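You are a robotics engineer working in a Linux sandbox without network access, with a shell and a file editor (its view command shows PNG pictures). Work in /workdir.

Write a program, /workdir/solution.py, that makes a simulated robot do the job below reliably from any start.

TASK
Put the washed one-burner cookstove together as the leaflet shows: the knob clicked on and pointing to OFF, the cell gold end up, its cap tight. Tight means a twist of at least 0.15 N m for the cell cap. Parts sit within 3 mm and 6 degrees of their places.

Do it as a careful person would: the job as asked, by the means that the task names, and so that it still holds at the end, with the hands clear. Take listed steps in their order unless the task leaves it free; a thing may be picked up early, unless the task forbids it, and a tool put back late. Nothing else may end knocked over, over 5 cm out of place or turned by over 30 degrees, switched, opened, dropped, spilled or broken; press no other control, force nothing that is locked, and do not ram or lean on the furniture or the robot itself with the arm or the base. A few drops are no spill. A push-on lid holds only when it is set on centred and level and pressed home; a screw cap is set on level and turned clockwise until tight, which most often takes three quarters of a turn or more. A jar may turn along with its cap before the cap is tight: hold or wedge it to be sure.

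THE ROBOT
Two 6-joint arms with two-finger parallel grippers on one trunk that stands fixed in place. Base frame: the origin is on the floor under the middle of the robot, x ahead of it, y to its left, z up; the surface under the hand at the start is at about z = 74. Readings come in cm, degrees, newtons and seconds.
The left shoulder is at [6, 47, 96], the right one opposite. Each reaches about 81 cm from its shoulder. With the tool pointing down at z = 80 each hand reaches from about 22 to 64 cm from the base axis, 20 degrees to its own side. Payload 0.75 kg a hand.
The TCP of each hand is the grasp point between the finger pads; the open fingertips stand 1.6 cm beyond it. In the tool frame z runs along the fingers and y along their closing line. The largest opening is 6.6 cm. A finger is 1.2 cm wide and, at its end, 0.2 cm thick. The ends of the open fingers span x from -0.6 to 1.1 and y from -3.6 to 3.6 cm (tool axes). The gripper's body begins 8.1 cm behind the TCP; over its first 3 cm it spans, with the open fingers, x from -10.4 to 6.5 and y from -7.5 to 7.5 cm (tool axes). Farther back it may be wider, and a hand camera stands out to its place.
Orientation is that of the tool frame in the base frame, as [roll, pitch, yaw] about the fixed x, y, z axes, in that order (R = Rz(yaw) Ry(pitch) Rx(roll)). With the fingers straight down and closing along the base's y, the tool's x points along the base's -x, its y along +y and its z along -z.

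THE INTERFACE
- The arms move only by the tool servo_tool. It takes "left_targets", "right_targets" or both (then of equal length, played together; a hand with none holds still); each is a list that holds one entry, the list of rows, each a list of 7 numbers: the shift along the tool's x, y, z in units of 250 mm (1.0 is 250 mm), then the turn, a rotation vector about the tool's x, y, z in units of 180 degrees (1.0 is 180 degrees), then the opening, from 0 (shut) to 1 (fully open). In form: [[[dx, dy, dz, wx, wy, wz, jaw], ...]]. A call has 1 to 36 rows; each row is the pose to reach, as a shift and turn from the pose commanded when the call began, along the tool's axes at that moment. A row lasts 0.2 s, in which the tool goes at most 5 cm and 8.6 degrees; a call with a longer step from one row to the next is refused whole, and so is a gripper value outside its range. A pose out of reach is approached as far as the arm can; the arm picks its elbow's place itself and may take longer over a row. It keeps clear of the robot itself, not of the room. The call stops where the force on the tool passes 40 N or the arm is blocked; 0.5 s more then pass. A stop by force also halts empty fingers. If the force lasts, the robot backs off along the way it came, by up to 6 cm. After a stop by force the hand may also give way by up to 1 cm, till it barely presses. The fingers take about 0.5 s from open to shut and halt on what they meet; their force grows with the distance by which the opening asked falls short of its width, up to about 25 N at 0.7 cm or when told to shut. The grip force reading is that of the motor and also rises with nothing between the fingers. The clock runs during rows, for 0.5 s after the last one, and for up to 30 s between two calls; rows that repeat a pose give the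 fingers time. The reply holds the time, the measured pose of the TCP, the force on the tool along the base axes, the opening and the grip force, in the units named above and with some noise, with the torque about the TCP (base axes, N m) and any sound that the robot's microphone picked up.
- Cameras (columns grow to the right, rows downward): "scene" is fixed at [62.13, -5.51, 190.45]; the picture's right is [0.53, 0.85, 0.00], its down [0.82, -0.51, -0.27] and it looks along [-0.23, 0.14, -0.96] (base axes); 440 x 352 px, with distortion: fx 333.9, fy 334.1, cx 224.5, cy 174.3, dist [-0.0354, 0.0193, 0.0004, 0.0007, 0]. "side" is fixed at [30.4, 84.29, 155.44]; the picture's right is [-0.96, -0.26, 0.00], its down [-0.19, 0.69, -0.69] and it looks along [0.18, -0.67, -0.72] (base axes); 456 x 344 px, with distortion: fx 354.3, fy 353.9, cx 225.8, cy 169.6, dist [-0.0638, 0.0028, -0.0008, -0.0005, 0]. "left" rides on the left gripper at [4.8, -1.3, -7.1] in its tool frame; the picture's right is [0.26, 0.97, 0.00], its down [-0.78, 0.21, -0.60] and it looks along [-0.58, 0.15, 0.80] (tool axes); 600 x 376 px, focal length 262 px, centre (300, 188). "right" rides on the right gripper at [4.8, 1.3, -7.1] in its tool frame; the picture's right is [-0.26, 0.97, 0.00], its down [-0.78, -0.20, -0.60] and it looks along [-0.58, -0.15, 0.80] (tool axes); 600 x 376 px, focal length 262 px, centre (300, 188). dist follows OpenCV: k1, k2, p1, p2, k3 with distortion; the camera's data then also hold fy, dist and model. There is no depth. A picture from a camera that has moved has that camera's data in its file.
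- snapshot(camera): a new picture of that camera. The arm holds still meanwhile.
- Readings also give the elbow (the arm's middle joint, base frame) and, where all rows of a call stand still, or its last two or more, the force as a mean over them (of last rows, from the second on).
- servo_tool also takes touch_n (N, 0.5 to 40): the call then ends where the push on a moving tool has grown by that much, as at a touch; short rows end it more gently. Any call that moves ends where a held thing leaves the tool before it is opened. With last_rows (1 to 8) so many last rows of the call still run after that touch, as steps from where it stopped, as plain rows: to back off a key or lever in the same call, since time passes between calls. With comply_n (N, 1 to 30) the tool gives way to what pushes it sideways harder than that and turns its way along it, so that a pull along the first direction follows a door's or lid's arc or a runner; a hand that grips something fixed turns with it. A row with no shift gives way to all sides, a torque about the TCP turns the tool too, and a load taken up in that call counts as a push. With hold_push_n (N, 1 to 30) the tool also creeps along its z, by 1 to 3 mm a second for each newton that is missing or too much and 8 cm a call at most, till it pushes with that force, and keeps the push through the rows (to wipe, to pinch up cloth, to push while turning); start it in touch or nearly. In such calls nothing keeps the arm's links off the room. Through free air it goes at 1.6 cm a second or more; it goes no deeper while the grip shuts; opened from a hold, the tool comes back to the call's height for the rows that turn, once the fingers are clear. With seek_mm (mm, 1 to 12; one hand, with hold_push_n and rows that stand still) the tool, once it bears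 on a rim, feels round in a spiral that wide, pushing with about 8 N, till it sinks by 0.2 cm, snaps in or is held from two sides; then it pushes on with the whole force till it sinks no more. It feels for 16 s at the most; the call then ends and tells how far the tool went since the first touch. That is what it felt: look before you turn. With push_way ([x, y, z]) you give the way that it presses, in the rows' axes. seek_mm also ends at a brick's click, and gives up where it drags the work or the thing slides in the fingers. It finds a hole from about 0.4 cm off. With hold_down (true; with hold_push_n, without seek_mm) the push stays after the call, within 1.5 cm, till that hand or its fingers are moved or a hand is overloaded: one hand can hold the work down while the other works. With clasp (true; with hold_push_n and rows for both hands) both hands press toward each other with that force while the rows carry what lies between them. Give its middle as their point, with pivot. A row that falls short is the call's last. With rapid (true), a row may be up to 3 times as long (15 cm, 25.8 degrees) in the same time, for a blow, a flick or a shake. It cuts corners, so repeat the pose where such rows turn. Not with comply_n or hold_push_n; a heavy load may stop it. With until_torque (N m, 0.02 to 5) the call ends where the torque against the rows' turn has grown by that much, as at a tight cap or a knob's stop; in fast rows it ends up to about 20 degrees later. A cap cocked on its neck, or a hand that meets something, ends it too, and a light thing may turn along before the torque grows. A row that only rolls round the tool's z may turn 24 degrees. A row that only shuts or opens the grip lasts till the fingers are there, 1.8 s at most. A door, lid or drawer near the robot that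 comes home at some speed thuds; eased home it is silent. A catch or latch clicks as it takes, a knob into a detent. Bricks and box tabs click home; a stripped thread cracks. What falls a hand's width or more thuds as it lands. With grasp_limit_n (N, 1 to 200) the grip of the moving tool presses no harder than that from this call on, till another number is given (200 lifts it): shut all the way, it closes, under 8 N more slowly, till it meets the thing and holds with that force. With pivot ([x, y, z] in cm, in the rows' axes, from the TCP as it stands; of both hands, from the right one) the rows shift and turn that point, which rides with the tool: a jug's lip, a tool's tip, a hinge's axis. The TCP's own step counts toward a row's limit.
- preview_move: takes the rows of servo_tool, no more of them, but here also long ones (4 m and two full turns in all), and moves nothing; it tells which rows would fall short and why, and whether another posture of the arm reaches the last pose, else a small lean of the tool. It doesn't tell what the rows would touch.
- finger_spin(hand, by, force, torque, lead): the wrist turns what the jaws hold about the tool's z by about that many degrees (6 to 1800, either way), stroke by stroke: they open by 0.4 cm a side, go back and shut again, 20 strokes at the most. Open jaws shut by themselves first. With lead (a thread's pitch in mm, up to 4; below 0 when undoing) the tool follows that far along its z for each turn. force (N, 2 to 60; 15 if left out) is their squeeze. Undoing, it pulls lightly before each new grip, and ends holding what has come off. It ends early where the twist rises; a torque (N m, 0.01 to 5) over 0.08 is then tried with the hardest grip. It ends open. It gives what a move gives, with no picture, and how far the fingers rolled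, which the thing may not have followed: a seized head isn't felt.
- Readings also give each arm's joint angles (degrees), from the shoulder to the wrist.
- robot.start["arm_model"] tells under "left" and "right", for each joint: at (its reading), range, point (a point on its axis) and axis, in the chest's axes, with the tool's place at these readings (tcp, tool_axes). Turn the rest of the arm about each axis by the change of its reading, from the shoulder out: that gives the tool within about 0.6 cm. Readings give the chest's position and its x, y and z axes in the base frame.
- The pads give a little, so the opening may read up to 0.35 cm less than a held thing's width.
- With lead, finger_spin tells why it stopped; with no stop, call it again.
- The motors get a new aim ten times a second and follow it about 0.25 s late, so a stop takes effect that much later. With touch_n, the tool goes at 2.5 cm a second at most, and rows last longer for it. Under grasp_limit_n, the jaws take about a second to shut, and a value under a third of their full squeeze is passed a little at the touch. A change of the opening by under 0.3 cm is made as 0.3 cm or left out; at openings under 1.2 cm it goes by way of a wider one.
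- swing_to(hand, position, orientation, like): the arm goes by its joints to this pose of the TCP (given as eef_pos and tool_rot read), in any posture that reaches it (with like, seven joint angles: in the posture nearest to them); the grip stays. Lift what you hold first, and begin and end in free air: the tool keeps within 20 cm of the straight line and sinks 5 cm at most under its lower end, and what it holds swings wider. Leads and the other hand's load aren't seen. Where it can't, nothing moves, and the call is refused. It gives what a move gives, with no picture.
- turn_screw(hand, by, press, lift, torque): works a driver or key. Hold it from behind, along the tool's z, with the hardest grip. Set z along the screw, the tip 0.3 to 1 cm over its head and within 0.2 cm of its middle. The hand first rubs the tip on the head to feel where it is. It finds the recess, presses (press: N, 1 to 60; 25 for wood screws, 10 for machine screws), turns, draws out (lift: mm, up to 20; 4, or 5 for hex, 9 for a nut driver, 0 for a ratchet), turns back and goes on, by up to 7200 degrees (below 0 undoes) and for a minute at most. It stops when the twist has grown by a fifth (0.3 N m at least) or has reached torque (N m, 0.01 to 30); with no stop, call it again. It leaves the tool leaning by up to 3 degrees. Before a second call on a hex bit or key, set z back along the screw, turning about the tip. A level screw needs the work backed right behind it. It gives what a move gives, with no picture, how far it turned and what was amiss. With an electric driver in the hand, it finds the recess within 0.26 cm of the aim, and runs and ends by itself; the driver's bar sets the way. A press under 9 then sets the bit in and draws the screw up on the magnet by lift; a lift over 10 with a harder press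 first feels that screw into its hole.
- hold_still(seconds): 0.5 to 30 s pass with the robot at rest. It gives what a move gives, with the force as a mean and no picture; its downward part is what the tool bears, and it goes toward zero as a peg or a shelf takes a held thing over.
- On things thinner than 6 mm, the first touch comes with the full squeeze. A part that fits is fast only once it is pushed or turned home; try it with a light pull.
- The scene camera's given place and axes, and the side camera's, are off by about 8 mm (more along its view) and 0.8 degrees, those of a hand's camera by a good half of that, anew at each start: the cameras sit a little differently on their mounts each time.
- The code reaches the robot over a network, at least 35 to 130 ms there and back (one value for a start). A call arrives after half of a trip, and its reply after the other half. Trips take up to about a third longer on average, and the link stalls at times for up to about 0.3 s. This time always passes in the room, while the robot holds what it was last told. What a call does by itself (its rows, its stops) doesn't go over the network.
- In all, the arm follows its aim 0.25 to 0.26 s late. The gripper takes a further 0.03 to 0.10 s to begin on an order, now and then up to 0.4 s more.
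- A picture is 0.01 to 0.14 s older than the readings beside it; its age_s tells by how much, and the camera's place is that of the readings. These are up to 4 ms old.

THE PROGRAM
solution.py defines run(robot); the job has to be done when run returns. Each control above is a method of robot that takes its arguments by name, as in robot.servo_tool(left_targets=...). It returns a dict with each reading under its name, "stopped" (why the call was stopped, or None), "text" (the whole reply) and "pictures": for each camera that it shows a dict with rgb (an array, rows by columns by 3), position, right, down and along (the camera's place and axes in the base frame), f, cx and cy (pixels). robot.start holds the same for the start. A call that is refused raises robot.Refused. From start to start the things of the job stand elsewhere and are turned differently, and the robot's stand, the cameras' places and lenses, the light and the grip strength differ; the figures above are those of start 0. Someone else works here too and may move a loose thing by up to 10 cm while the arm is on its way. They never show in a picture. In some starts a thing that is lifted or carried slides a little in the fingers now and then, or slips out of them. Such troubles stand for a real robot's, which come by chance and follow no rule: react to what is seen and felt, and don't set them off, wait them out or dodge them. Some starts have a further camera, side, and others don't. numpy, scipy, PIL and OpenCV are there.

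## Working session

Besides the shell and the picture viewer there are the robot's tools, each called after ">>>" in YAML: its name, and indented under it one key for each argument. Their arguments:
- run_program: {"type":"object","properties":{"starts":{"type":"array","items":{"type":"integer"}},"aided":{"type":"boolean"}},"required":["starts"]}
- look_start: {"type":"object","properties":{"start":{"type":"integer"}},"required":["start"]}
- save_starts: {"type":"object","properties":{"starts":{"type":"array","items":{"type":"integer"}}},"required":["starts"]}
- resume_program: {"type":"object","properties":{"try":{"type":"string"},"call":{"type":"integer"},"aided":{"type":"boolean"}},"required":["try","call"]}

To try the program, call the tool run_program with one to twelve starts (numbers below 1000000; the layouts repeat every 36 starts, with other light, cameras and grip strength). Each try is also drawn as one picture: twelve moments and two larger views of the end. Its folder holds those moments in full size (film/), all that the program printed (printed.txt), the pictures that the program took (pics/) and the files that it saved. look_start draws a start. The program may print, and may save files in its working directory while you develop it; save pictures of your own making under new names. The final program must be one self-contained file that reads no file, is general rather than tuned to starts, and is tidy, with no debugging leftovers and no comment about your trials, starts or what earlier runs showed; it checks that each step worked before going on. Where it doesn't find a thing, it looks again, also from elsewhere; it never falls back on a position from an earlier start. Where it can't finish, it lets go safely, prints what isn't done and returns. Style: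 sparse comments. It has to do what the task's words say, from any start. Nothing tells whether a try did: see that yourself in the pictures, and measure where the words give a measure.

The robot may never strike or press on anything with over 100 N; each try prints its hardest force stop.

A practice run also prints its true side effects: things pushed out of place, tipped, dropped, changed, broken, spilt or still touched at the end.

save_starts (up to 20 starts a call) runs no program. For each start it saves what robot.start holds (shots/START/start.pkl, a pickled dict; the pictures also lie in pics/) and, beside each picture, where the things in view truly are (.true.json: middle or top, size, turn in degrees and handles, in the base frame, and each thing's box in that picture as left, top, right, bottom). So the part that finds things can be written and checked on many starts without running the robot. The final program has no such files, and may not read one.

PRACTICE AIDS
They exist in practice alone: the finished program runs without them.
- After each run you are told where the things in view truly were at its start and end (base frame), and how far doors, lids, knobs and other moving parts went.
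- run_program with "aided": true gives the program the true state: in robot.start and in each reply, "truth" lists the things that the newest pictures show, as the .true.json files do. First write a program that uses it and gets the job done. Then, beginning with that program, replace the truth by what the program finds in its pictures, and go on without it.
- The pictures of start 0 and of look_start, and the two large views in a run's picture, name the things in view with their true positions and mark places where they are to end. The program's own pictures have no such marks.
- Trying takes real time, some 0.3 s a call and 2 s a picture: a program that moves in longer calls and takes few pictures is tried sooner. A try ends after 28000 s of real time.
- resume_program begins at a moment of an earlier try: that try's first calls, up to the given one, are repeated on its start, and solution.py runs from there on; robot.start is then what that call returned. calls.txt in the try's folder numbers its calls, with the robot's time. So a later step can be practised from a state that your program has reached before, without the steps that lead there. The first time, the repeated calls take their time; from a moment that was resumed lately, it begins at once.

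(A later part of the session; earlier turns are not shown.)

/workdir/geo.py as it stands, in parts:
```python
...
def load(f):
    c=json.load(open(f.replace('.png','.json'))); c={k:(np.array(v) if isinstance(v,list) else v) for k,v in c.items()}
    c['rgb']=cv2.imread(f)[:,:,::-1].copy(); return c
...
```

>>> run_program:
  starts: [312,313,314,315,316,317,318,319,320,321,322,323]

```text
start 312: the program ran to its end; ended at 667 s after 405 calls; force stops 0; side effects: none; picture: runs/043_start312/film.png
truly, at the start (base frame, cm): drip dish middle [55.5, -26.3, 76.0], turned -96.0 degrees; mixing tube middle [34.0, 17.5, 78.1], turned -90.0 degrees; brass burner ring middle [34.4, 40.8, 75.6], turned 56.0 degrees; burner top middle [46.0, 38.8, 76.1], turned -89.0 degrees; pan support middle [50.5, 24.0, 78.7], turned -90.0 degrees; knob collar middle [38.5, -22.0, 76.3], turned -90.0 degrees; igniter cell middle [30.6, -45.5, 76.5], turned -127.0 degrees; burner knob middle [27.4, -8.7, 76.1], turned -154.0 degrees; cell cap middle [43.8, -42.7, 76.4], turned -54.0 degrees; one-burner stove body middle [46.2, -3.3, 79.9], turned -90.0 degrees; burner parts board middle [45.0, -2.0, 75.7], turned -90.0 degrees
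truly, at the end (base frame, cm): drip dish middle [50.3, -1.9, 83.0], turned -103.0 degrees; mixing tube middle [50.3, -2.0, 82.9], turned -17.0 degrees; brass burner ring middle [50.4, -2.0, 86.1], turned -66.0 degrees; burner top middle [50.4, -2.0, 87.2], turned -45.0 degrees; pan support middle [50.4, -1.9, 85.7], turned 180.0 degrees; knob collar middle [36.3, 4.6, 82.6], turned -83.0 degrees; igniter cell middle [36.3, -9.5, 81.9], turned -86.0 degrees; burner knob middle [36.3, 4.5, 84.5], turned -89.0 degrees; cell cap middle [36.3, -9.5, 83.6], turned -18.0 degrees
The stove is put together.

start 313: the program ran to its end; ended at 693 s after 438 calls; force stops 0; side effects: none; picture: runs/043_start313/film.png
truly, at the start (base frame, cm): drip dish middle [61.2, -30.6, 76.0], turned 144.0 degrees; mixing tube middle [39.0, 22.5, 78.1], turned -90.0 degrees; brass burner ring middle [39.0, 31.5, 76.2], turned -90.0 degrees; burner top middle [38.6, 47.3, 74.9], turned 164.0 degrees; pan support middle [55.6, 37.3, 78.7], turned 16.0 degrees; knob collar middle [43.5, -17.0, 76.3], turned -90.0 degrees; igniter cell middle [33.8, -34.5, 77.7], turned 10.0 degrees; burner knob middle [35.7, -22.0, 76.6], turned -21.0 degrees; cell cap middle [38.1, -41.4, 75.2], turned 128.0 degrees; one-burner stove body middle [51.2, 1.8, 79.9], turned -90.0 degrees; burner parts board middle [50.0, 3.0, 75.7], turned -90.0 degrees
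truly, at the end (base frame, cm): drip dish middle [55.3, 3.1, 83.0], turned 128.0 degrees; mixing tube middle [55.2, 3.0, 82.9], turned -63.0 degrees; brass burner ring middle [55.1, 3.0, 86.1], turned -40.0 degrees; burner top middle [55.1, 3.0, 87.2], turned -137.0 degrees; pan support middle [55.2, 2.9, 85.7], turned 0.0 degrees; knob collar middle [41.3, 9.6, 82.6], turned -121.0 degrees; igniter cell middle [41.2, -4.5, 81.9], turned 31.0 degrees; burner knob middle [41.2, 9.6, 84.5], turned -90.0 degrees; cell cap middle [41.2, -4.4, 83.6], turned 139.0 degrees
drip dish: it is not where it was seen
The stove is put together.

start 314: the program ran to its end; ended at 659 s after 428 calls; force stops 0; side effects: none; picture: runs/043_start314/film.png
truly, at the start (base frame, cm): drip dish middle [54.5, -25.6, 76.0], turned 174.0 degrees; mixing tube middle [34.0, 27.5, 78.1], turned -90.0 degrees; brass burner ring middle [32.7, 38.2, 76.2], turned -179.0 degrees; burner top middle [45.8, 48.6, 76.1], turned -156.0 degrees; pan support middle [50.5, 34.0, 78.7], turned -90.0 degrees; knob collar middle [38.5, -12.0, 76.3], turned -90.0 degrees; igniter cell middle [29.0, 0.3, 77.7], turned 41.0 degrees; burner knob middle [41.6, -35.3, 75.4], turned 89.0 degrees; cell cap middle [28.8, -6.2, 76.4], turned -92.0 degrees; one-burner stove body middle [46.2, 6.8, 79.9], turned -90.0 degrees; burner parts board middle [45.0, 8.0, 75.7], turned -90.0 degrees
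truly, at the end (base frame, cm): drip dish middle [50.4, 8.0, 83.0], turned -97.0 degrees; mixing tube middle [50.3, 7.9, 82.9], turned -94.0 degrees; brass burner ring middle [50.3, 8.0, 86.1], turned 180.0 degrees; burner top middle [50.3, 8.0, 87.2], turned 153.0 degrees; pan support middle [50.2, 7.9, 85.7], turned -90.0 degrees; knob collar middle [36.3, 14.4, 82.6], turned -165.0 degrees; igniter cell middle [36.2, 0.4, 81.9], turned 48.0 degrees; burner knob middle [36.2, 14.4, 84.5], turned -91.0 degrees; cell cap middle [36.3, 0.4, 83.6], turned -105.0 degrees; roti box handle middle [42.5, -74.5, 76.1], turned -90.0 degrees; one-burner stove body middle [46.2, 6.7, 79.9], turned -90.0 degrees
The stove is put together.

start 315: the program ran to its end; ended at 704 s after 438 calls; force stops 0; side effects: none; picture: runs/043_start315/film.png
truly, at the start (base frame, cm): drip dish middle [55.7, -22.8, 76.0], turned -171.0 degrees; mixing tube middle [34.0, 22.5, 78.1], turned -90.0 degrees; brass burner ring middle [36.1, 35.9, 76.2], turned 39.0 degrees; burner top middle [28.8, 46.4, 74.9], turned 53.0 degrees; pan support middle [50.5, 29.0, 78.7], turned -90.0 degrees; knob collar middle [38.5, -17.0, 76.3], turned -90.0 degrees; igniter cell middle [28.7, -1.1, 77.7], turned 96.0 degrees; burner knob middle [30.0, -22.6, 76.6], turned 4.0 degrees; cell cap middle [46.0, -37.9, 76.4], turned 162.0 degrees; one-burner stove body middle [46.2, 1.8, 79.9], turned -90.0 degrees; burner parts board middle [45.0, 3.0, 75.7], turned -90.0 degrees
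truly, at the end (base frame, cm): drip dish middle [50.4, 3.1, 83.0], turned 179.0 degrees; mixing tube middle [50.3, 3.1, 82.9], turned -104.0 degrees; brass burner ring middle [50.3, 3.1, 86.1], turned -31.0 degrees; burner top middle [50.3, 3.0, 87.2], turned -154.0 degrees; pan support middle [50.2, 2.9, 85.7], turned -90.0 degrees; knob collar middle [36.3, 9.6, 82.6], turned -84.0 degrees; igniter cell middle [36.3, -4.4, 81.9], turned 99.0 degrees; burner knob middle [36.3, 9.6, 84.5], turned -90.0 degrees; cell cap middle [36.2, -4.4, 83.6], turned 179.0 degrees
burner top: stopped in row 7 (left hand): the held thing left the tool; the commanded pose is now the measured one
burner top: it is not where it was seen
The stove is put together.

start 316: the program ran to its end; ended at 718 s after 437 calls; force stops 0; side effects: none; picture: runs/043_start316/film.png
truly, at the start (base frame, cm): drip dish middle [56.0, -19.7, 76.0], turned 63.0 degrees; mixing tube middle [28.9, 28.3, 78.1], turned -20.0 degrees; brass burner ring middle [29.9, 40.1, 76.2], turned 89.0 degrees; burner top middle [37.1, 50.3, 75.1], turned -3.0 degrees; pan support middle [50.5, 34.0, 78.7], turned -90.0 degrees; knob collar middle [38.5, -12.0, 76.3], turned -90.0 degrees; igniter cell middle [31.3, -36.0, 75.3], turned -5.0 degrees; burner knob middle [28.9, -15.9, 76.6], turned 46.0 degrees; cell cap middle [47.0, -34.8, 75.8], turned 28.0 degrees; one-burner stove body middle [46.2, 6.8, 79.9], turned -90.0 degrees; burner parts board middle [45.0, 8.0, 75.7], turned -90.0 degrees
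truly, at the end (base frame, cm): drip dish middle [50.3, 8.0, 83.0], turned 53.0 degrees; mixing tube middle [50.2, 8.0, 82.9], turned -28.0 degrees; brass burner ring middle [50.2, 8.0, 86.1], turned 2.0 degrees; burner top middle [50.3, 8.0, 87.2], turned -76.0 degrees; pan support middle [50.2, 8.0, 85.7], turned -90.0 degrees; knob collar middle [36.2, 14.5, 82.6], turned -171.0 degrees; igniter cell middle [36.2, 0.4, 81.9], turned 174.0 degrees; burner knob middle [36.2, 14.4, 84.5], turned -91.0 degrees; cell cap middle [36.3, 0.4, 83.6], turned 52.0 degrees; roti box handle middle [42.5, -74.5, 76.1], turned -90.0 degrees; one-burner stove body middle [46.2, 6.7, 79.9], turned -90.0 degrees
The stove is put together.

start 317: the program ran to its end; ended at 678 s after 424 calls; force stops 0; side effects: none; picture: runs/043_start317/film.png
truly, at the start (base frame, cm): drip dish middle [57.0, -21.5, 76.0], turned -90.0 degrees; mixing tube middle [33.8, 20.8, 78.1], turned -123.0 degrees; brass burner ring middle [40.5, 47.3, 75.0], turned -144.0 degrees; burner top middle [36.5, 33.0, 76.1], turned 6.0 degrees; pan support middle [55.5, 29.0, 78.7], turned -90.0 degrees; knob collar middle [43.5, -17.0, 76.3], turned -90.0 degrees; igniter cell middle [34.1, -12.8, 77.7], turned 147.0 degrees; burner knob middle [45.2, -40.6, 75.4], turned 170.0 degrees; cell cap middle [36.4, -32.4, 76.4], turned -124.0 degrees; one-burner stove body middle [51.2, 1.8, 79.9], turned -90.0 degrees; burner parts board middle [50.0, 3.0, 75.7], turned -90.0 degrees
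truly, at the end (base frame, cm): drip dish middle [55.3, 3.1, 83.0], turned -112.0 degrees; mixing tube middle [55.3, 3.0, 82.9], turned -55.0 degrees; brass burner ring middle [55.3, 3.0, 86.1], turned -95.0 degrees; burner top middle [55.3, 3.0, 87.2], turned 148.0 degrees; pan support middle [55.2, 2.9, 85.7], turned -90.0 degrees; knob collar middle [41.2, 9.6, 82.6], turned -155.0 degrees; igniter cell middle [41.3, -4.4, 81.9], turned 148.0 degrees; burner knob middle [41.2, 9.5, 84.5], turned -90.0 degrees; cell cap middle [41.2, -4.5, 83.6], turned -108.0 degrees; roti box handle middle [47.5, -79.5, 76.1], turned -90.0 degrees
The stove is put together.

start 318: the program ran to its end; ended at 719 s after 436 calls; force stops 0; side effects: none; picture: runs/043_start318/film.png
truly, at the start (base frame, cm): drip dish middle [58.5, -27.8, 76.0], turned -160.0 degrees; mixing tube middle [37.9, 42.7, 78.1], turned 88.0 degrees; brass burner ring middle [29.9, 33.3, 76.2], turned 52.0 degrees; burner top middle [47.9, 42.6, 76.1], turned -106.0 degrees; pan support middle [50.5, 29.0, 78.7], turned -90.0 degrees; knob collar middle [38.5, -17.0, 76.3], turned -90.0 degrees; igniter cell middle [32.4, -15.6, 77.7], turned 3.0 degrees; burner knob middle [30.8, -26.2, 76.6], turned -149.0 degrees; cell cap middle [41.1, -36.8, 76.4], turned -64.0 degrees; one-burner stove body middle [46.2, 1.8, 79.9], turned -90.0 degrees; burner parts board middle [45.0, 3.0, 75.7], turned -90.0 degrees
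truly, at the end (base frame, cm): drip dish middle [50.4, 3.1, 83.0], turned -171.0 degrees; mixing tube middle [50.3, 3.0, 82.9], turned 70.0 degrees; brass burner ring middle [50.3, 2.9, 86.1], turned -91.0 degrees; burner top middle [50.3, 2.9, 87.2], turned -133.0 degrees; pan support middle [50.3, 2.9, 85.7], turned -90.0 degrees; knob collar middle [36.3, 9.6, 82.6], turned -42.0 degrees; igniter cell middle [36.3, -4.4, 81.9], turned 10.0 degrees; burner knob middle [36.3, 9.5, 84.5], turned -90.0 degrees; cell cap middle [36.3, -4.5, 83.6], turned -44.0 degrees; roti box handle middle [42.5, -79.5, 76.1], turned -90.0 degrees
drip dish: it is not where it was seen
The stove is put together.

start 319: the program ran to its end; ended at 642 s after 410 calls; force stops 0; side effects: none; picture: runs/043_start319/film.png
truly, at the start (base frame, cm): drip dish middle [57.0, -21.5, 76.0], turned -90.0 degrees; mixing tube middle [35.0, 23.7, 78.1], turned -1.0 degrees; brass burner ring middle [47.0, 45.5, 75.7], turned -15.0 degrees; burner top middle [35.1, 34.3, 76.1], turned -20.0 degrees; pan support middle [55.5, 29.0, 78.7], turned -90.0 degrees; knob collar middle [43.5, -17.0, 76.3], turned -90.0 degrees; igniter cell middle [41.4, -29.5, 77.7], turned 5.0 degrees; burner knob middle [50.0, -35.1, 76.6], turned 152.0 degrees; cell cap middle [42.6, -39.5, 75.8], turned 111.0 degrees; one-burner stove body middle [51.2, 1.8, 79.9], turned -90.0 degrees; burner parts board middle [50.0, 3.0, 75.7], turned -90.0 degrees
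truly, at the end (base frame, cm): drip dish middle [55.2, 3.2, 83.0], turned -107.0 degrees; mixing tube middle [55.2, 3.0, 82.9], turned -47.0 degrees; brass burner ring middle [55.3, 2.9, 86.1], turned -107.0 degrees; burner top middle [55.3, 2.9, 87.2], turned -164.0 degrees; pan support middle [55.1, 2.9, 85.7], turned -90.0 degrees; knob collar middle [41.3, 9.6, 82.6], turned -104.0 degrees; igniter cell middle [41.2, -4.4, 81.9], turned 23.0 degrees; burner knob middle [41.2, 9.6, 84.5], turned -89.0 degrees; cell cap middle [41.2, -4.4, 83.6], turned 100.0 degrees
The stove is put together.

start 320: the program ran to its end; ended at 692 s after 446 calls; force stops 0; side effects: none; picture: runs/043_start320/film.png
truly, at the start (base frame, cm): drip dish middle [63.4, -26.5, 76.0], turned -179.0 degrees; mixing tube middle [40.7, 21.6, 78.1], turned -96.0 degrees; brass burner ring middle [34.4, 42.3, 75.0], turned -39.0 degrees; burner top middle [38.7, 28.5, 76.1], turned 174.0 degrees; pan support middle [55.5, 24.0, 78.7], turned -90.0 degrees; knob collar middle [43.5, -22.0, 76.3], turned -90.0 degrees; igniter cell middle [52.3, -45.2, 76.5], turned -98.0 degrees; burner knob middle [34.4, -46.0, 75.4], turned -172.0 degrees; cell cap middle [48.4, -33.0, 76.4], turned 9.0 degrees; one-burner stove body middle [51.2, -3.2, 79.9], turned -90.0 degrees; burner parts board middle [50.0, -2.0, 75.7], turned -90.0 degrees
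truly, at the end (base frame, cm): drip dish middle [55.3, -1.9, 83.0], turned -169.0 degrees; mixing tube middle [55.3, -2.0, 82.9], turned 163.0 degrees; brass burner ring middle [55.3, -2.0, 86.1], turned -179.0 degrees; burner top middle [55.3, -2.1, 87.2], turned 50.0 degrees; pan support middle [55.4, -2.0, 85.7], turned -90.0 degrees; knob collar middle [41.3, 4.5, 82.6], turned -62.0 degrees; igniter cell middle [41.3, -9.5, 81.9], turned -57.0 degrees; burner knob middle [41.2, 4.5, 84.5], turned -90.0 degrees; cell cap middle [41.3, -9.5, 83.6], turned 17.0 degrees
The stove is put together.

start 321: the program ran to its end; ended at 762 s after 496 calls; force stops 0; side effects: none; picture: runs/043_start321/film.png
truly, at the start (base frame, cm): drip dish middle [63.6, -13.6, 76.0], turned -112.0 degrees; mixing tube middle [44.0, 32.5, 78.1], turned -90.0 degrees; brass burner ring middle [49.8, 54.9, 75.8], turned 106.0 degrees; burner top middle [42.0, 52.9, 76.1], turned -12.0 degrees; pan support middle [60.5, 39.0, 78.7], turned -90.0 degrees; knob collar middle [48.5, -7.0, 76.3], turned -90.0 degrees; igniter cell middle [48.4, -21.4, 77.7], turned -55.0 degrees; burner knob middle [37.2, -8.6, 76.1], turned -72.0 degrees; cell cap middle [41.4, -29.5, 75.8], turned 14.0 degrees; one-burner stove body middle [56.2, 11.7, 79.9], turned -90.0 degrees; burner parts board middle [55.0, 13.0, 75.7], turned -90.0 degrees
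truly, at the end (base frame, cm): drip dish middle [60.3, 13.0, 83.0], turned -48.0 degrees; mixing tube middle [60.3, 13.0, 82.9], turned -87.0 degrees; brass burner ring middle [60.2, 13.0, 86.1], turned 37.0 degrees; burner top middle [60.3, 13.0, 87.2], turned 12.0 degrees; pan support middle [60.3, 12.8, 85.7], turned -90.0 degrees; knob collar middle [46.3, 19.4, 82.6], turned -48.0 degrees; igniter cell middle [46.3, 5.4, 81.9], turned 1.0 degrees; burner knob middle [46.2, 19.4, 84.5], turned -90.0 degrees; cell cap middle [46.3, 5.4, 83.6], turned 106.0 degrees; roti box handle middle [52.5, -69.5, 76.1], turned -90.0 degrees; one-burner stove body middle [56.2, 11.7, 79.9], turned -90.0 degrees
The stove is put together.

start 322: the program ran to its end; ended at 681 s after 426 calls; force stops 0; side effects: none; picture: runs/043_start322/film.png
truly, at the start (base frame, cm): drip dish middle [59.7, -36.5, 76.0], turned -176.0 degrees; mixing tube middle [38.2, 27.6, 78.1], turned -49.0 degrees; brass burner ring middle [43.2, 41.4, 75.2], turned -176.0 degrees; burner top middle [32.3, 10.2, 75.1], turned 36.0 degrees; pan support middle [55.5, 24.0, 78.7], turned -90.0 degrees; knob collar middle [43.5, -22.0, 76.3], turned -90.0 degrees; igniter cell middle [47.4, -29.8, 77.7], turned -149.0 degrees; burner knob middle [40.3, -36.1, 76.6], turned 64.0 degrees; cell cap middle [34.8, -23.0, 76.4], turned -169.0 degrees; one-burner stove body middle [51.2, -3.3, 79.9], turned -90.0 degrees; burner parts board middle [50.0, -2.0, 75.7], turned -90.0 degrees
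truly, at the end (base frame, cm): drip dish middle [55.1, -2.0, 83.0], turned -122.0 degrees; mixing tube middle [55.2, -1.9, 82.9], turned -171.0 degrees; brass burner ring middle [55.3, -1.9, 86.1], turned 32.0 degrees; burner top middle [55.3, -1.9, 87.2], turned 5.0 degrees; pan support middle [55.3, -1.9, 85.7], turned -90.0 degrees; knob collar middle [41.3, 4.6, 82.6], turned -58.0 degrees; igniter cell middle [41.3, -9.4, 81.9], turned -127.0 degrees; burner knob middle [41.3, 4.5, 84.5], turned -90.0 degrees; cell cap middle [41.3, -9.5, 83.6], turned -169.0 degrees
The stove is put together.

start 323: the program ran to its end; ended at 987 s after 626 calls; force stops 0; side effects: gs cell on the floor; picture: runs/043_start323/film.png
truly, at the start (base frame, cm): drip dish middle [57.1, -23.9, 76.0], turned -167.0 degrees; mixing tube middle [34.0, 22.5, 78.1], turned -90.0 degrees; brass burner ring middle [30.1, 32.7, 76.2], turned -122.0 degrees; burner top middle [36.6, 47.4, 74.9], turned 22.0 degrees; pan support middle [50.5, 29.0, 78.7], turned -90.0 degrees; knob collar middle [38.5, -17.0, 76.3], turned -90.0 degrees; igniter cell middle [29.4, -32.3, 77.7], turned 139.0 degrees; burner knob middle [31.8, -20.1, 76.6], turned 52.0 degrees; cell cap middle [33.8, -40.9, 75.2], turned -51.0 degrees; one-burner stove body middle [46.2, 1.8, 79.9], turned -90.0 degrees; burner parts board middle [45.0, 3.0, 75.7], turned -90.0 degrees
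truly, at the end (base frame, cm): drip dish middle [50.3, 3.1, 83.0], turned -166.0 degrees; mixing tube middle [50.2, 3.0, 82.9], turned -75.0 degrees; brass burner ring middle [50.3, 3.1, 86.1], turned 99.0 degrees; burner top middle [50.3, 3.0, 87.2], turned -66.0 degrees; pan support middle [50.2, 2.9, 85.7], turned -90.0 degrees; knob collar middle [36.2, 9.6, 82.6], turned -43.0 degrees; igniter cell middle [18.6, -35.6, 1.3], turned -32.0 degrees; burner knob middle [36.2, 9.5, 84.5], turned -90.0 degrees; cell cap middle [33.8, -40.9, 75.2], turned -51.0 degrees; roti box handle middle [42.5, -79.5, 76.1], turned -90.0 degrees
cell: stopped in row 8 (right hand): the held thing left the tool; the commanded pose is now the measured one
cell: it is nowhere to be seen
cell: it is nowhere to be seen
cell: it is nowhere to be seen
cell: it is nowhere to be seen
cell: it is nowhere to be seen
cell: it is nowhere to be seen
cell: it is nowhere to be seen
Not done: cell, cap
```

View /workdir/runs/043_start323/film.png

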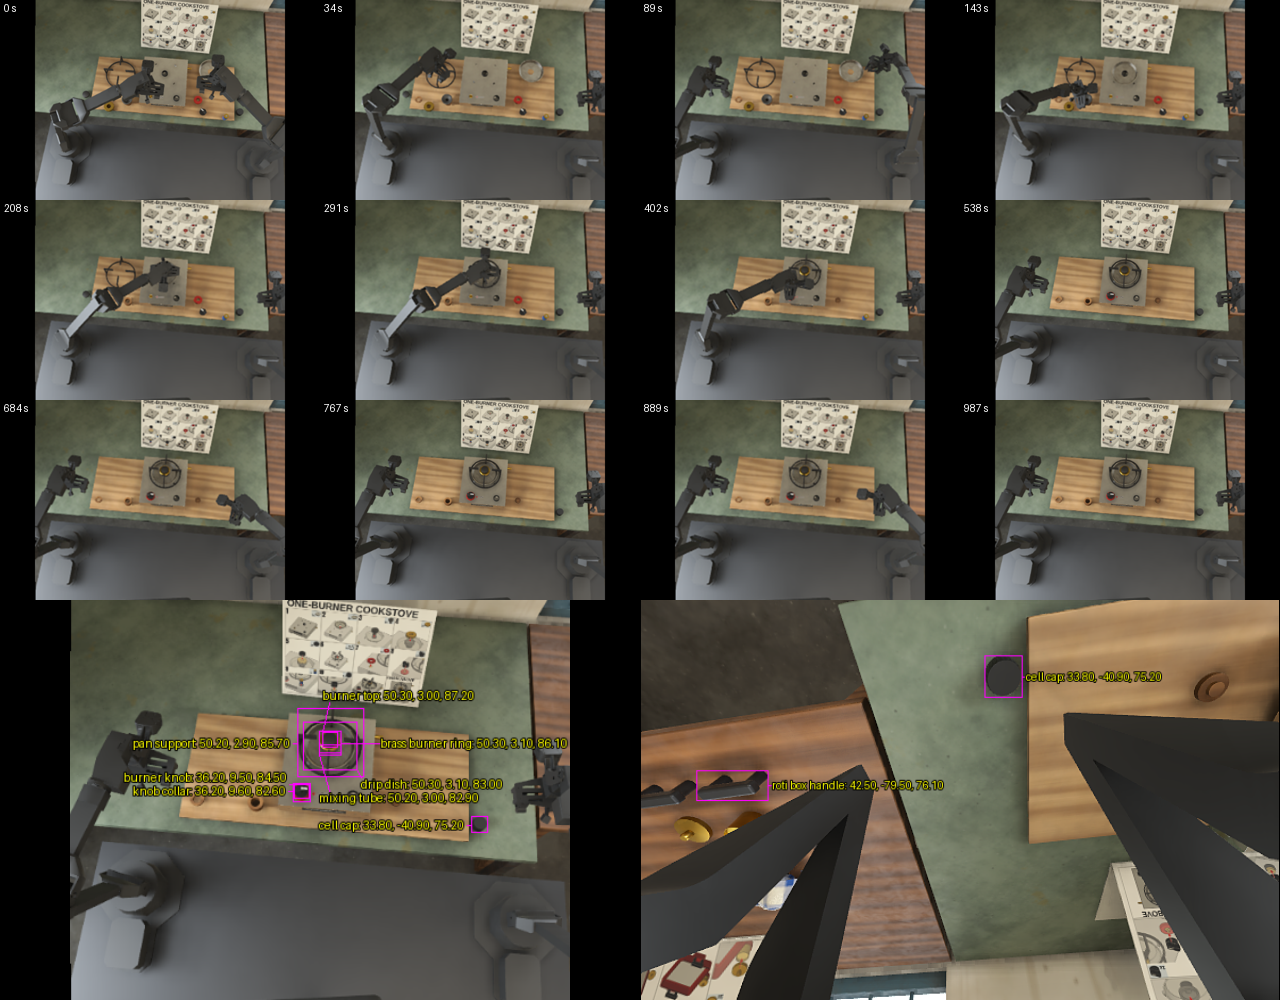

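```bash
cd /workdir && ls runs/043_start323 && ls runs/043_start323/pics | wc -l && ls runs/043_start323/pics | head -8 && grep -n -i "left the tool\|stopped" runs/043_start323/calls.txt | head; head -5 runs/043_start323/calls.txt; cat runs/043_start312/pics/$(ls runs/043_start312/pics | grep json | tail -1)
```

```text
calls.txt
film
film.png
pics
printed.txt
solution.py
362
000_left.json
000_left.png
000_right.json
000_right.png
000_scene.json
000_scene.png
000_side.json
000_side.png
1 3.1 s snapshot
2 3.8 s snapshot
3 4.8 s snapshot
4 8.4 s servo_tool
5 10.8 s servo_tool
{"position": [40.22, -7.33, 95.35], "right": [0.4399, -0.8971, 0.0389], "down": [-0.7434, -0.3396, 0.5763], "along": [-0.5038, -0.2824, -0.8163], "f": 262.2, "cx": 300.0, "cy": 188.0, "age_s": 0.016}
```

```bash
cd /workdir && mkdir -p v && cat > cw.py <<'E'
import json,glob,sys,re,numpy as np,cv2
wells={312:(36.3,-9.5),313:(41.2,-4.5),314:(36.2,.4),315:(36.3,-4.4),316:(36.2,.4),317:(41.3,-4.4),318:(36.3,-4.4),319:(41.2,-4.4),320:(41.3,-9.5),321:(46.3,5.4),322:(41.3,-9.4)}
rows=[]
for s,w in wells.items():
    fs=sorted(glob.glob(f'runs/043_start{s}/pics/*.png'))
    fs=[f for f in fs if 'scene' not in f and 'side' not in f][-16:]
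    tiles=[]
    for f in fs:
        c=json.load(open(f[:-3]+'json')); p=np.r_[w,84.]-c['position']
        u=c['cx']+c['f']*(p@c['right'])/(p@c['along']); v=c['cy']+c['f']*(p@c['down'])/(p@c['along'])
        im=cv2.imread(f)
        t=cv2.getRectSubPix(im,(150,150),(float(np.clip(u,0,599)),float(np.clip(v,0,375))))
        tiles.append(cv2.resize(t,(90,90),interpolation=cv2.INTER_AREA))
    r=np.hstack(tiles); cv2.putText(r,str(s),(2,14),0,.5,(0,255,255),1); rows.append(r)
cv2.imwrite('v/cellwell_043.png',np.vstack(rows))
E
python3 cw.py; awk '$2>470 && $2<530' runs/043_start323/calls.txt | tr '\n' ';'; echo; awk '$4=="snapshot"{n++; if($2>450&&$2<540) print n,$0}' runs/043_start323/calls.txt; ls runs/043_start323/pics | grep png | sed -n 55,85p | tr '\n' ' '
```

```text
283 472.2 s servo_tool;284 473.4 s servo_tool;285 473.5 s snapshot;286 476.2 s servo_tool;287 477.5 s servo_tool;288 477.6 s snapshot;289 480.4 s servo_tool;290 481.6 s servo_tool;291 481.7 s snapshot;292 483.8 s servo_tool;293 485.0 s servo_tool;294 485.1 s snapshot;295 488.0 s servo_tool;296 489.3 s servo_tool;297 489.4 s snapshot;298 492.2 s servo_tool;299 496.2 s servo_tool;300 497.4 s servo_tool;301 497.5 s snapshot;302 500.6 s servo_tool;303 501.8 s servo_tool;304 501.9 s snapshot;305 504.1 s servo_tool;306 505.4 s servo_tool;307 505.5 s snapshot;308 508.2 s servo_tool;309 509.4 s servo_tool;310 509.5 s snapshot;311 512.2 s servo_tool;312 513.5 s servo_tool;313 513.5 s snapshot;314 515.6 s servo_tool;315 516.8 s servo_tool;316 516.9 s snapshot;317 519.8 s servo_tool;318 521.0 s servo_tool;319 521.1 s snapshot;320 525.6 s servo_tool;321 526.8 s servo_tool;322 526.9 s snapshot;
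60 274 454.5 s snapshot
61 276 460.9 s snapshot
62 279 465.6 s snapshot
63 282 469.9 s snapshot
64 285 473.5 s snapshot
65 288 477.6 s snapshot
66 291 481.7 s snapshot
67 294 485.1 s snapshot
68 297 489.4 s snapshot
69 301 497.5 s snapshot
70 304 501.9 s snapshot
71 307 505.5 s snapshot
72 310 509.5 s snapshot
73 313 513.5 s snapshot
74 316 516.9 s snapshot
75 319 521.1 s snapshot
76 322 526.9 s snapshot
77 325 531.7 s snapshot
78 327 538.3 s snapshot
255_right.png 259_right.png 261_right.png 274_right.png 279_left.png 283_left.png 290_left.png 295_right.png 310_right.png 313_right.png 315_scene.png 318_left.png 321_left.png 324_left.png 327_left.png 330_left.png 333_left.png 337_left.png 341_right.png 344_right.png 347_right.png 350_right.png 354_right.png 357_right.png 360_right.png 363_right.png 366_right.png 368_scene.png 371_left.png 374_left.png 377_left.png 
```

View /workdir/v/cellwell_043.png

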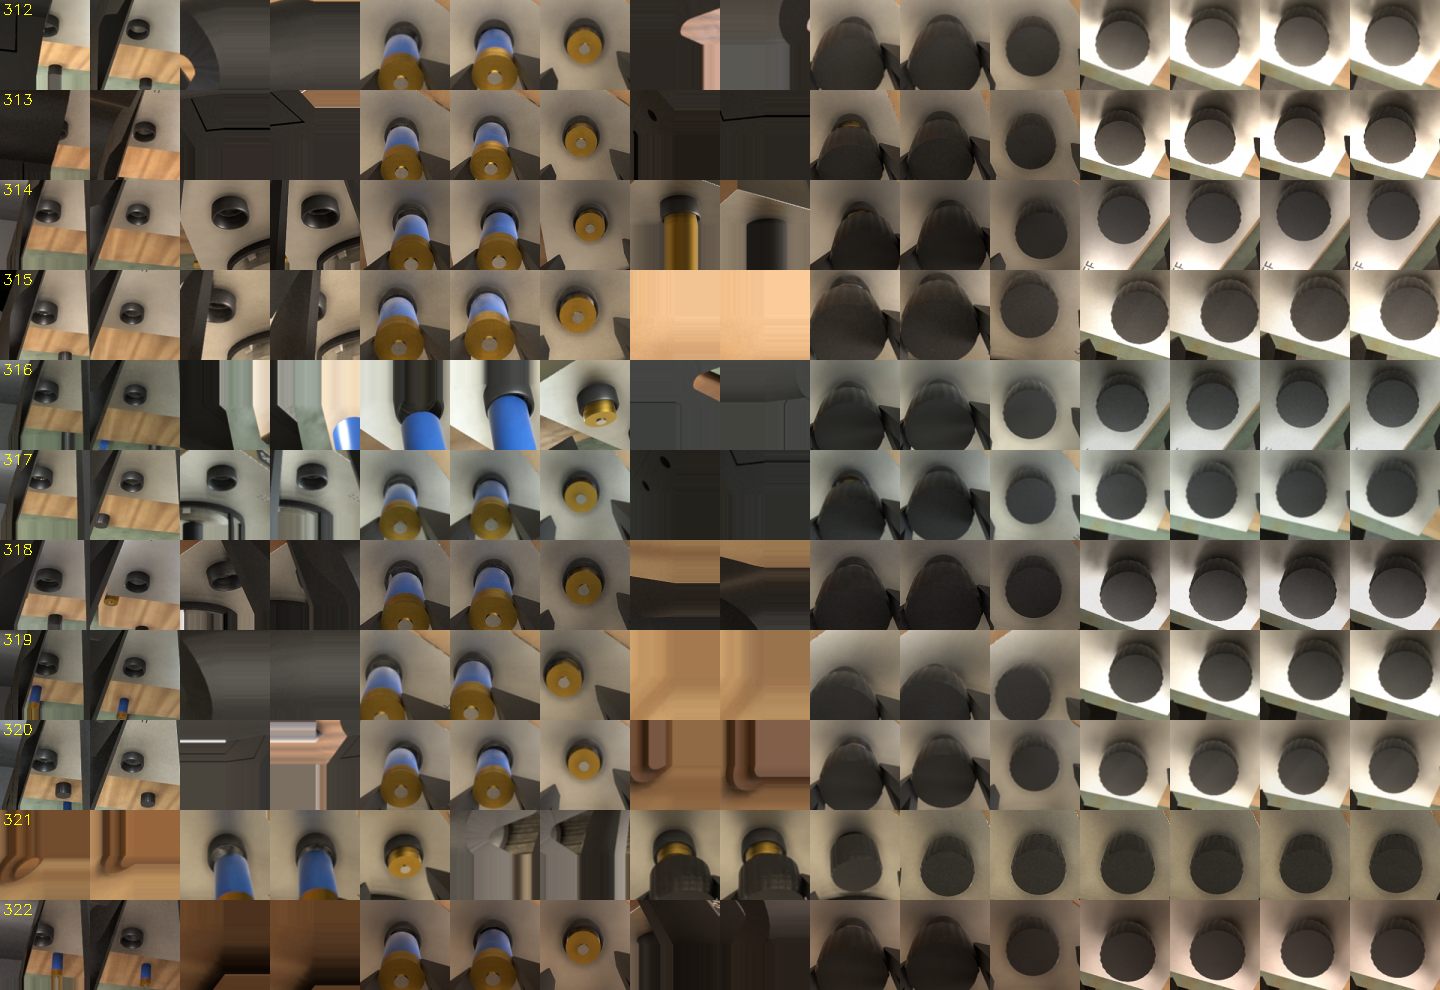

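```bash
cd /workdir && ls runs/043_start323/pics | grep png | sed -n 46,60p | tr '\n' ' '; echo; sed -n 240,285p runs/043_start323/calls.txt | tr '\n' ';'; python3 - <<'E'
import cv2,glob,numpy as np
fs=sorted(glob.glob('/workdir/runs/043_start323/pics/*.png'))[49:58]
t=[]
for f in fs:
    im=cv2.resize(cv2.imread(f),(480,300)); cv2.putText(im,f.split('/')[-1],(4,16),0,.55,(0,255,255),1); t.append(im)
cv2.imwrite('/workdir/v/slip323.png',np.vstack([np.hstack(t[i:i+3]) for i in (0,3,6)]))
E
```

```text
205_left.png 208_left.png 219_left.png 224_right.png 230_right.png 233_right.png 235_right.png 244_right.png 247_right.png 255_right.png 259_right.png 261_right.png 274_right.png 279_left.png 283_left.png 
240 401.5 s servo_tool;241 402.7 s servo_tool;242 402.8 s snapshot;243 405.2 s servo_tool;244 407.1 s servo_tool;245 408.5 s servo_tool;246 408.6 s snapshot;247 410.5 s servo_tool;248 412.8 s servo_tool;249 415.0 s servo_tool;250 416.2 s servo_tool;251 417.6 s servo_tool;252 419.8 s servo_tool;253 419.9 s snapshot;254 425.1 s servo_tool;255 427.5 s servo_tool;256 428.7 s servo_tool;257 428.8 s snapshot;258 431.0 s servo_tool;259 432.2 s servo_tool;260 433.4 s servo_tool;261 434.7 s servo_tool;262 436.7 s servo_tool;263 438.1 s servo_tool;264 440.8 s servo_tool;265 441.6 s swing_to;266 443.1 s servo_tool;267 445.3 s servo_tool;268 446.1 s swing_to;269 448.4 s servo_tool;270 449.6 s servo_tool;271 449.7 s snapshot;272 453.2 s servo_tool;273 454.4 s servo_tool;274 454.5 s snapshot;275 460.7 s servo_tool;276 460.9 s snapshot;277 464.2 s servo_tool;278 465.4 s servo_tool;279 465.6 s snapshot;280 468.5 s servo_tool;281 469.7 s servo_tool;282 469.9 s snapshot;283 472.2 s servo_tool;284 473.4 s servo_tool;285 473.5 s snapshot;
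```

View /workdir/v/slip323.png

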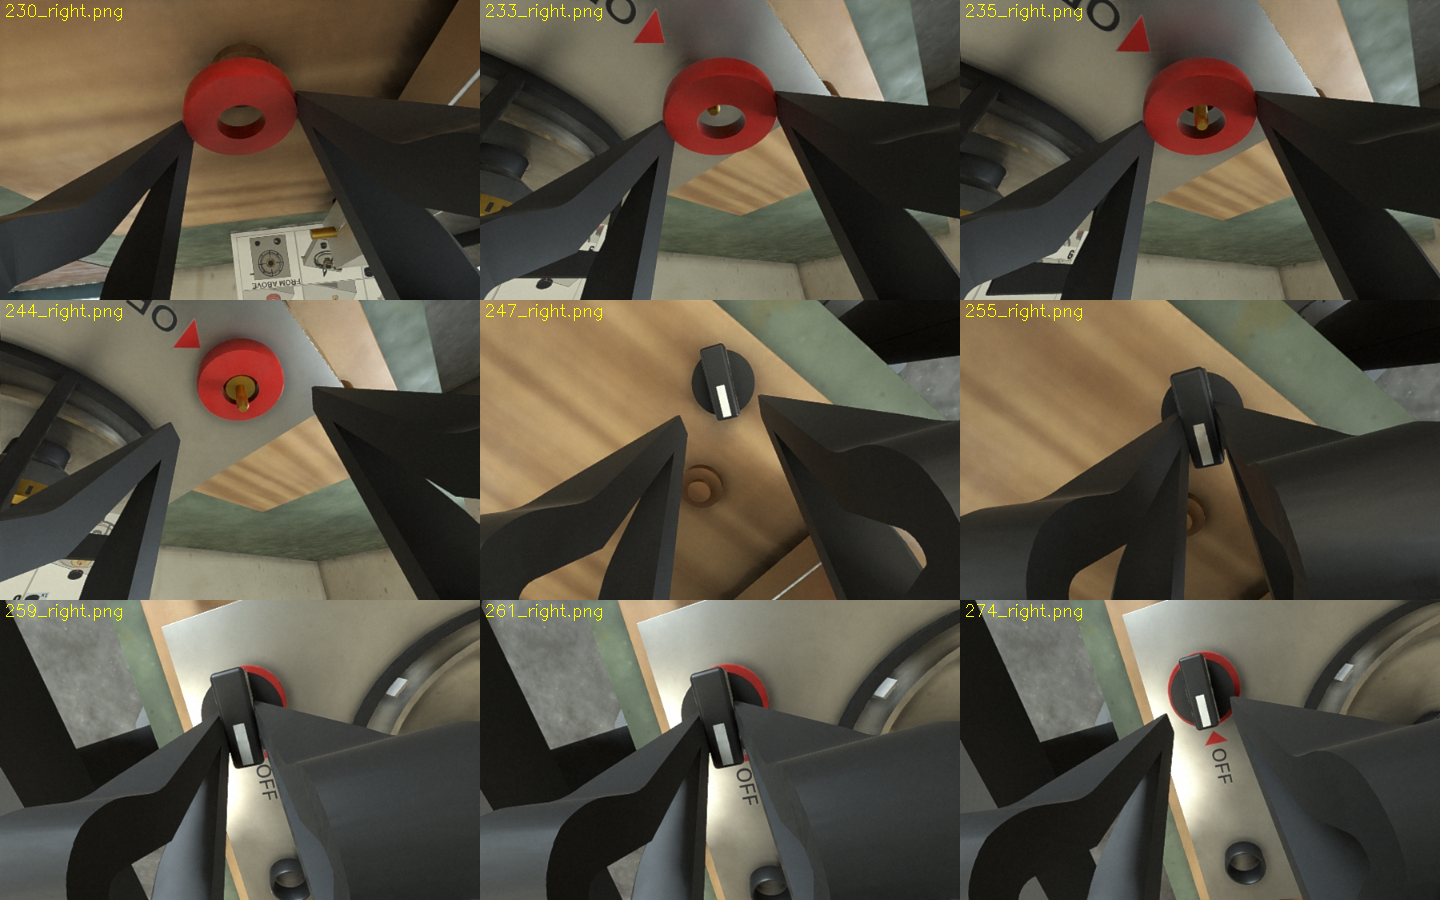

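```bash
cd /workdir && python3 - <<'E'
import cv2,glob,numpy as np
d='/workdir/runs/043_start323/pics/'
t=[]
for n in ('290_left','295_right','310_right','313_right'):
    im=cv2.imread(d+n+'.png'); cv2.putText(im,n,(4,16),0,.55,(0,255,255),1); t.append(im)
cv2.imwrite('/workdir/v/slip323b.png',np.vstack([np.hstack(t[i:i+2]) for i in (0,2)]))
E
```

```text
(no output)
```

View /workdir/v/slip323b.png

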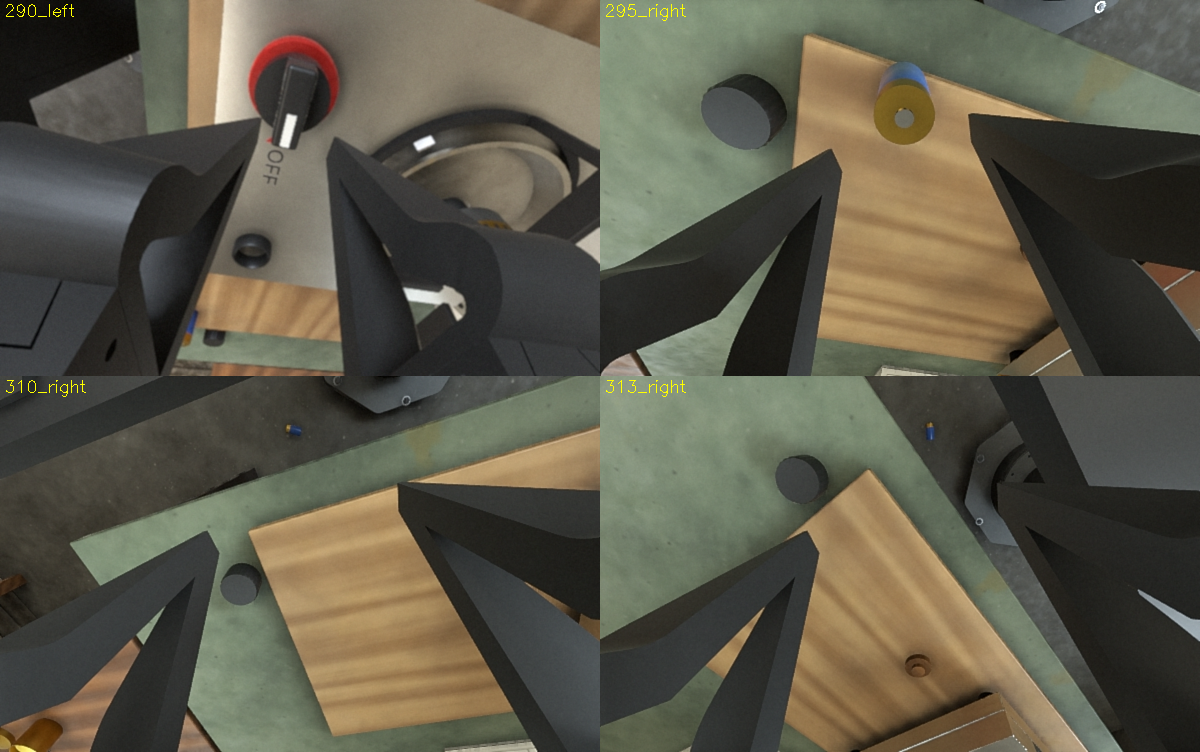

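```bash
cd /workdir && cmp solution.py runs/043_start323/solution.py && echo "identical to the tried file"; grep -nE "truth|open\(|pickle|imwrite|\.save" solution.py; for d in runs/042_start* runs/043_start*; do echo "${d##*start}: $(grep -v '^$' $d/printed.txt | cut -c1-75 | uniq | tr '\n' '|')"; done
```

```text
identical to the tried file
300: The stove is put together.|
301: The stove is put together.|
302: cell: it needs another grip|The stove is put together.|
303: knob: it is not where it was seen|The stove is put together.|
304: drip dish: stopped in row 9 (right hand): the held thing left the tool; the|The stove is put together.|
305: The stove is put together.|
306: The stove is put together.|
307: The stove is put together.|
308: The stove is put together.|
309: The stove is put together.|
310: The stove is put together.|
311: brass ring: stopped in row 8 (left hand): the held thing left the tool; the|burner top: stopped in row 5 (left hand): the held thing left the tool; the|The stove is put together.|
312: The stove is put together.|
313: drip dish: it is not where it was seen|The stove is put together.|
314: The stove is put together.|
315: burner top: stopped in row 7 (left hand): the held thing left the tool; the|burner top: it is not where it was seen|The stove is put together.|
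316: The stove is put together.|
317: The stove is put together.|
318: drip dish: it is not where it was seen|The stove is put together.|
319: The stove is put together.|
320: The stove is put together.|
321: The stove is put together.|
322: The stove is put together.|
323: cell: stopped in row 8 (right hand): the held thing left the tool; the comm|cell: it is nowhere to be seen|Not done: cell, cap|
```

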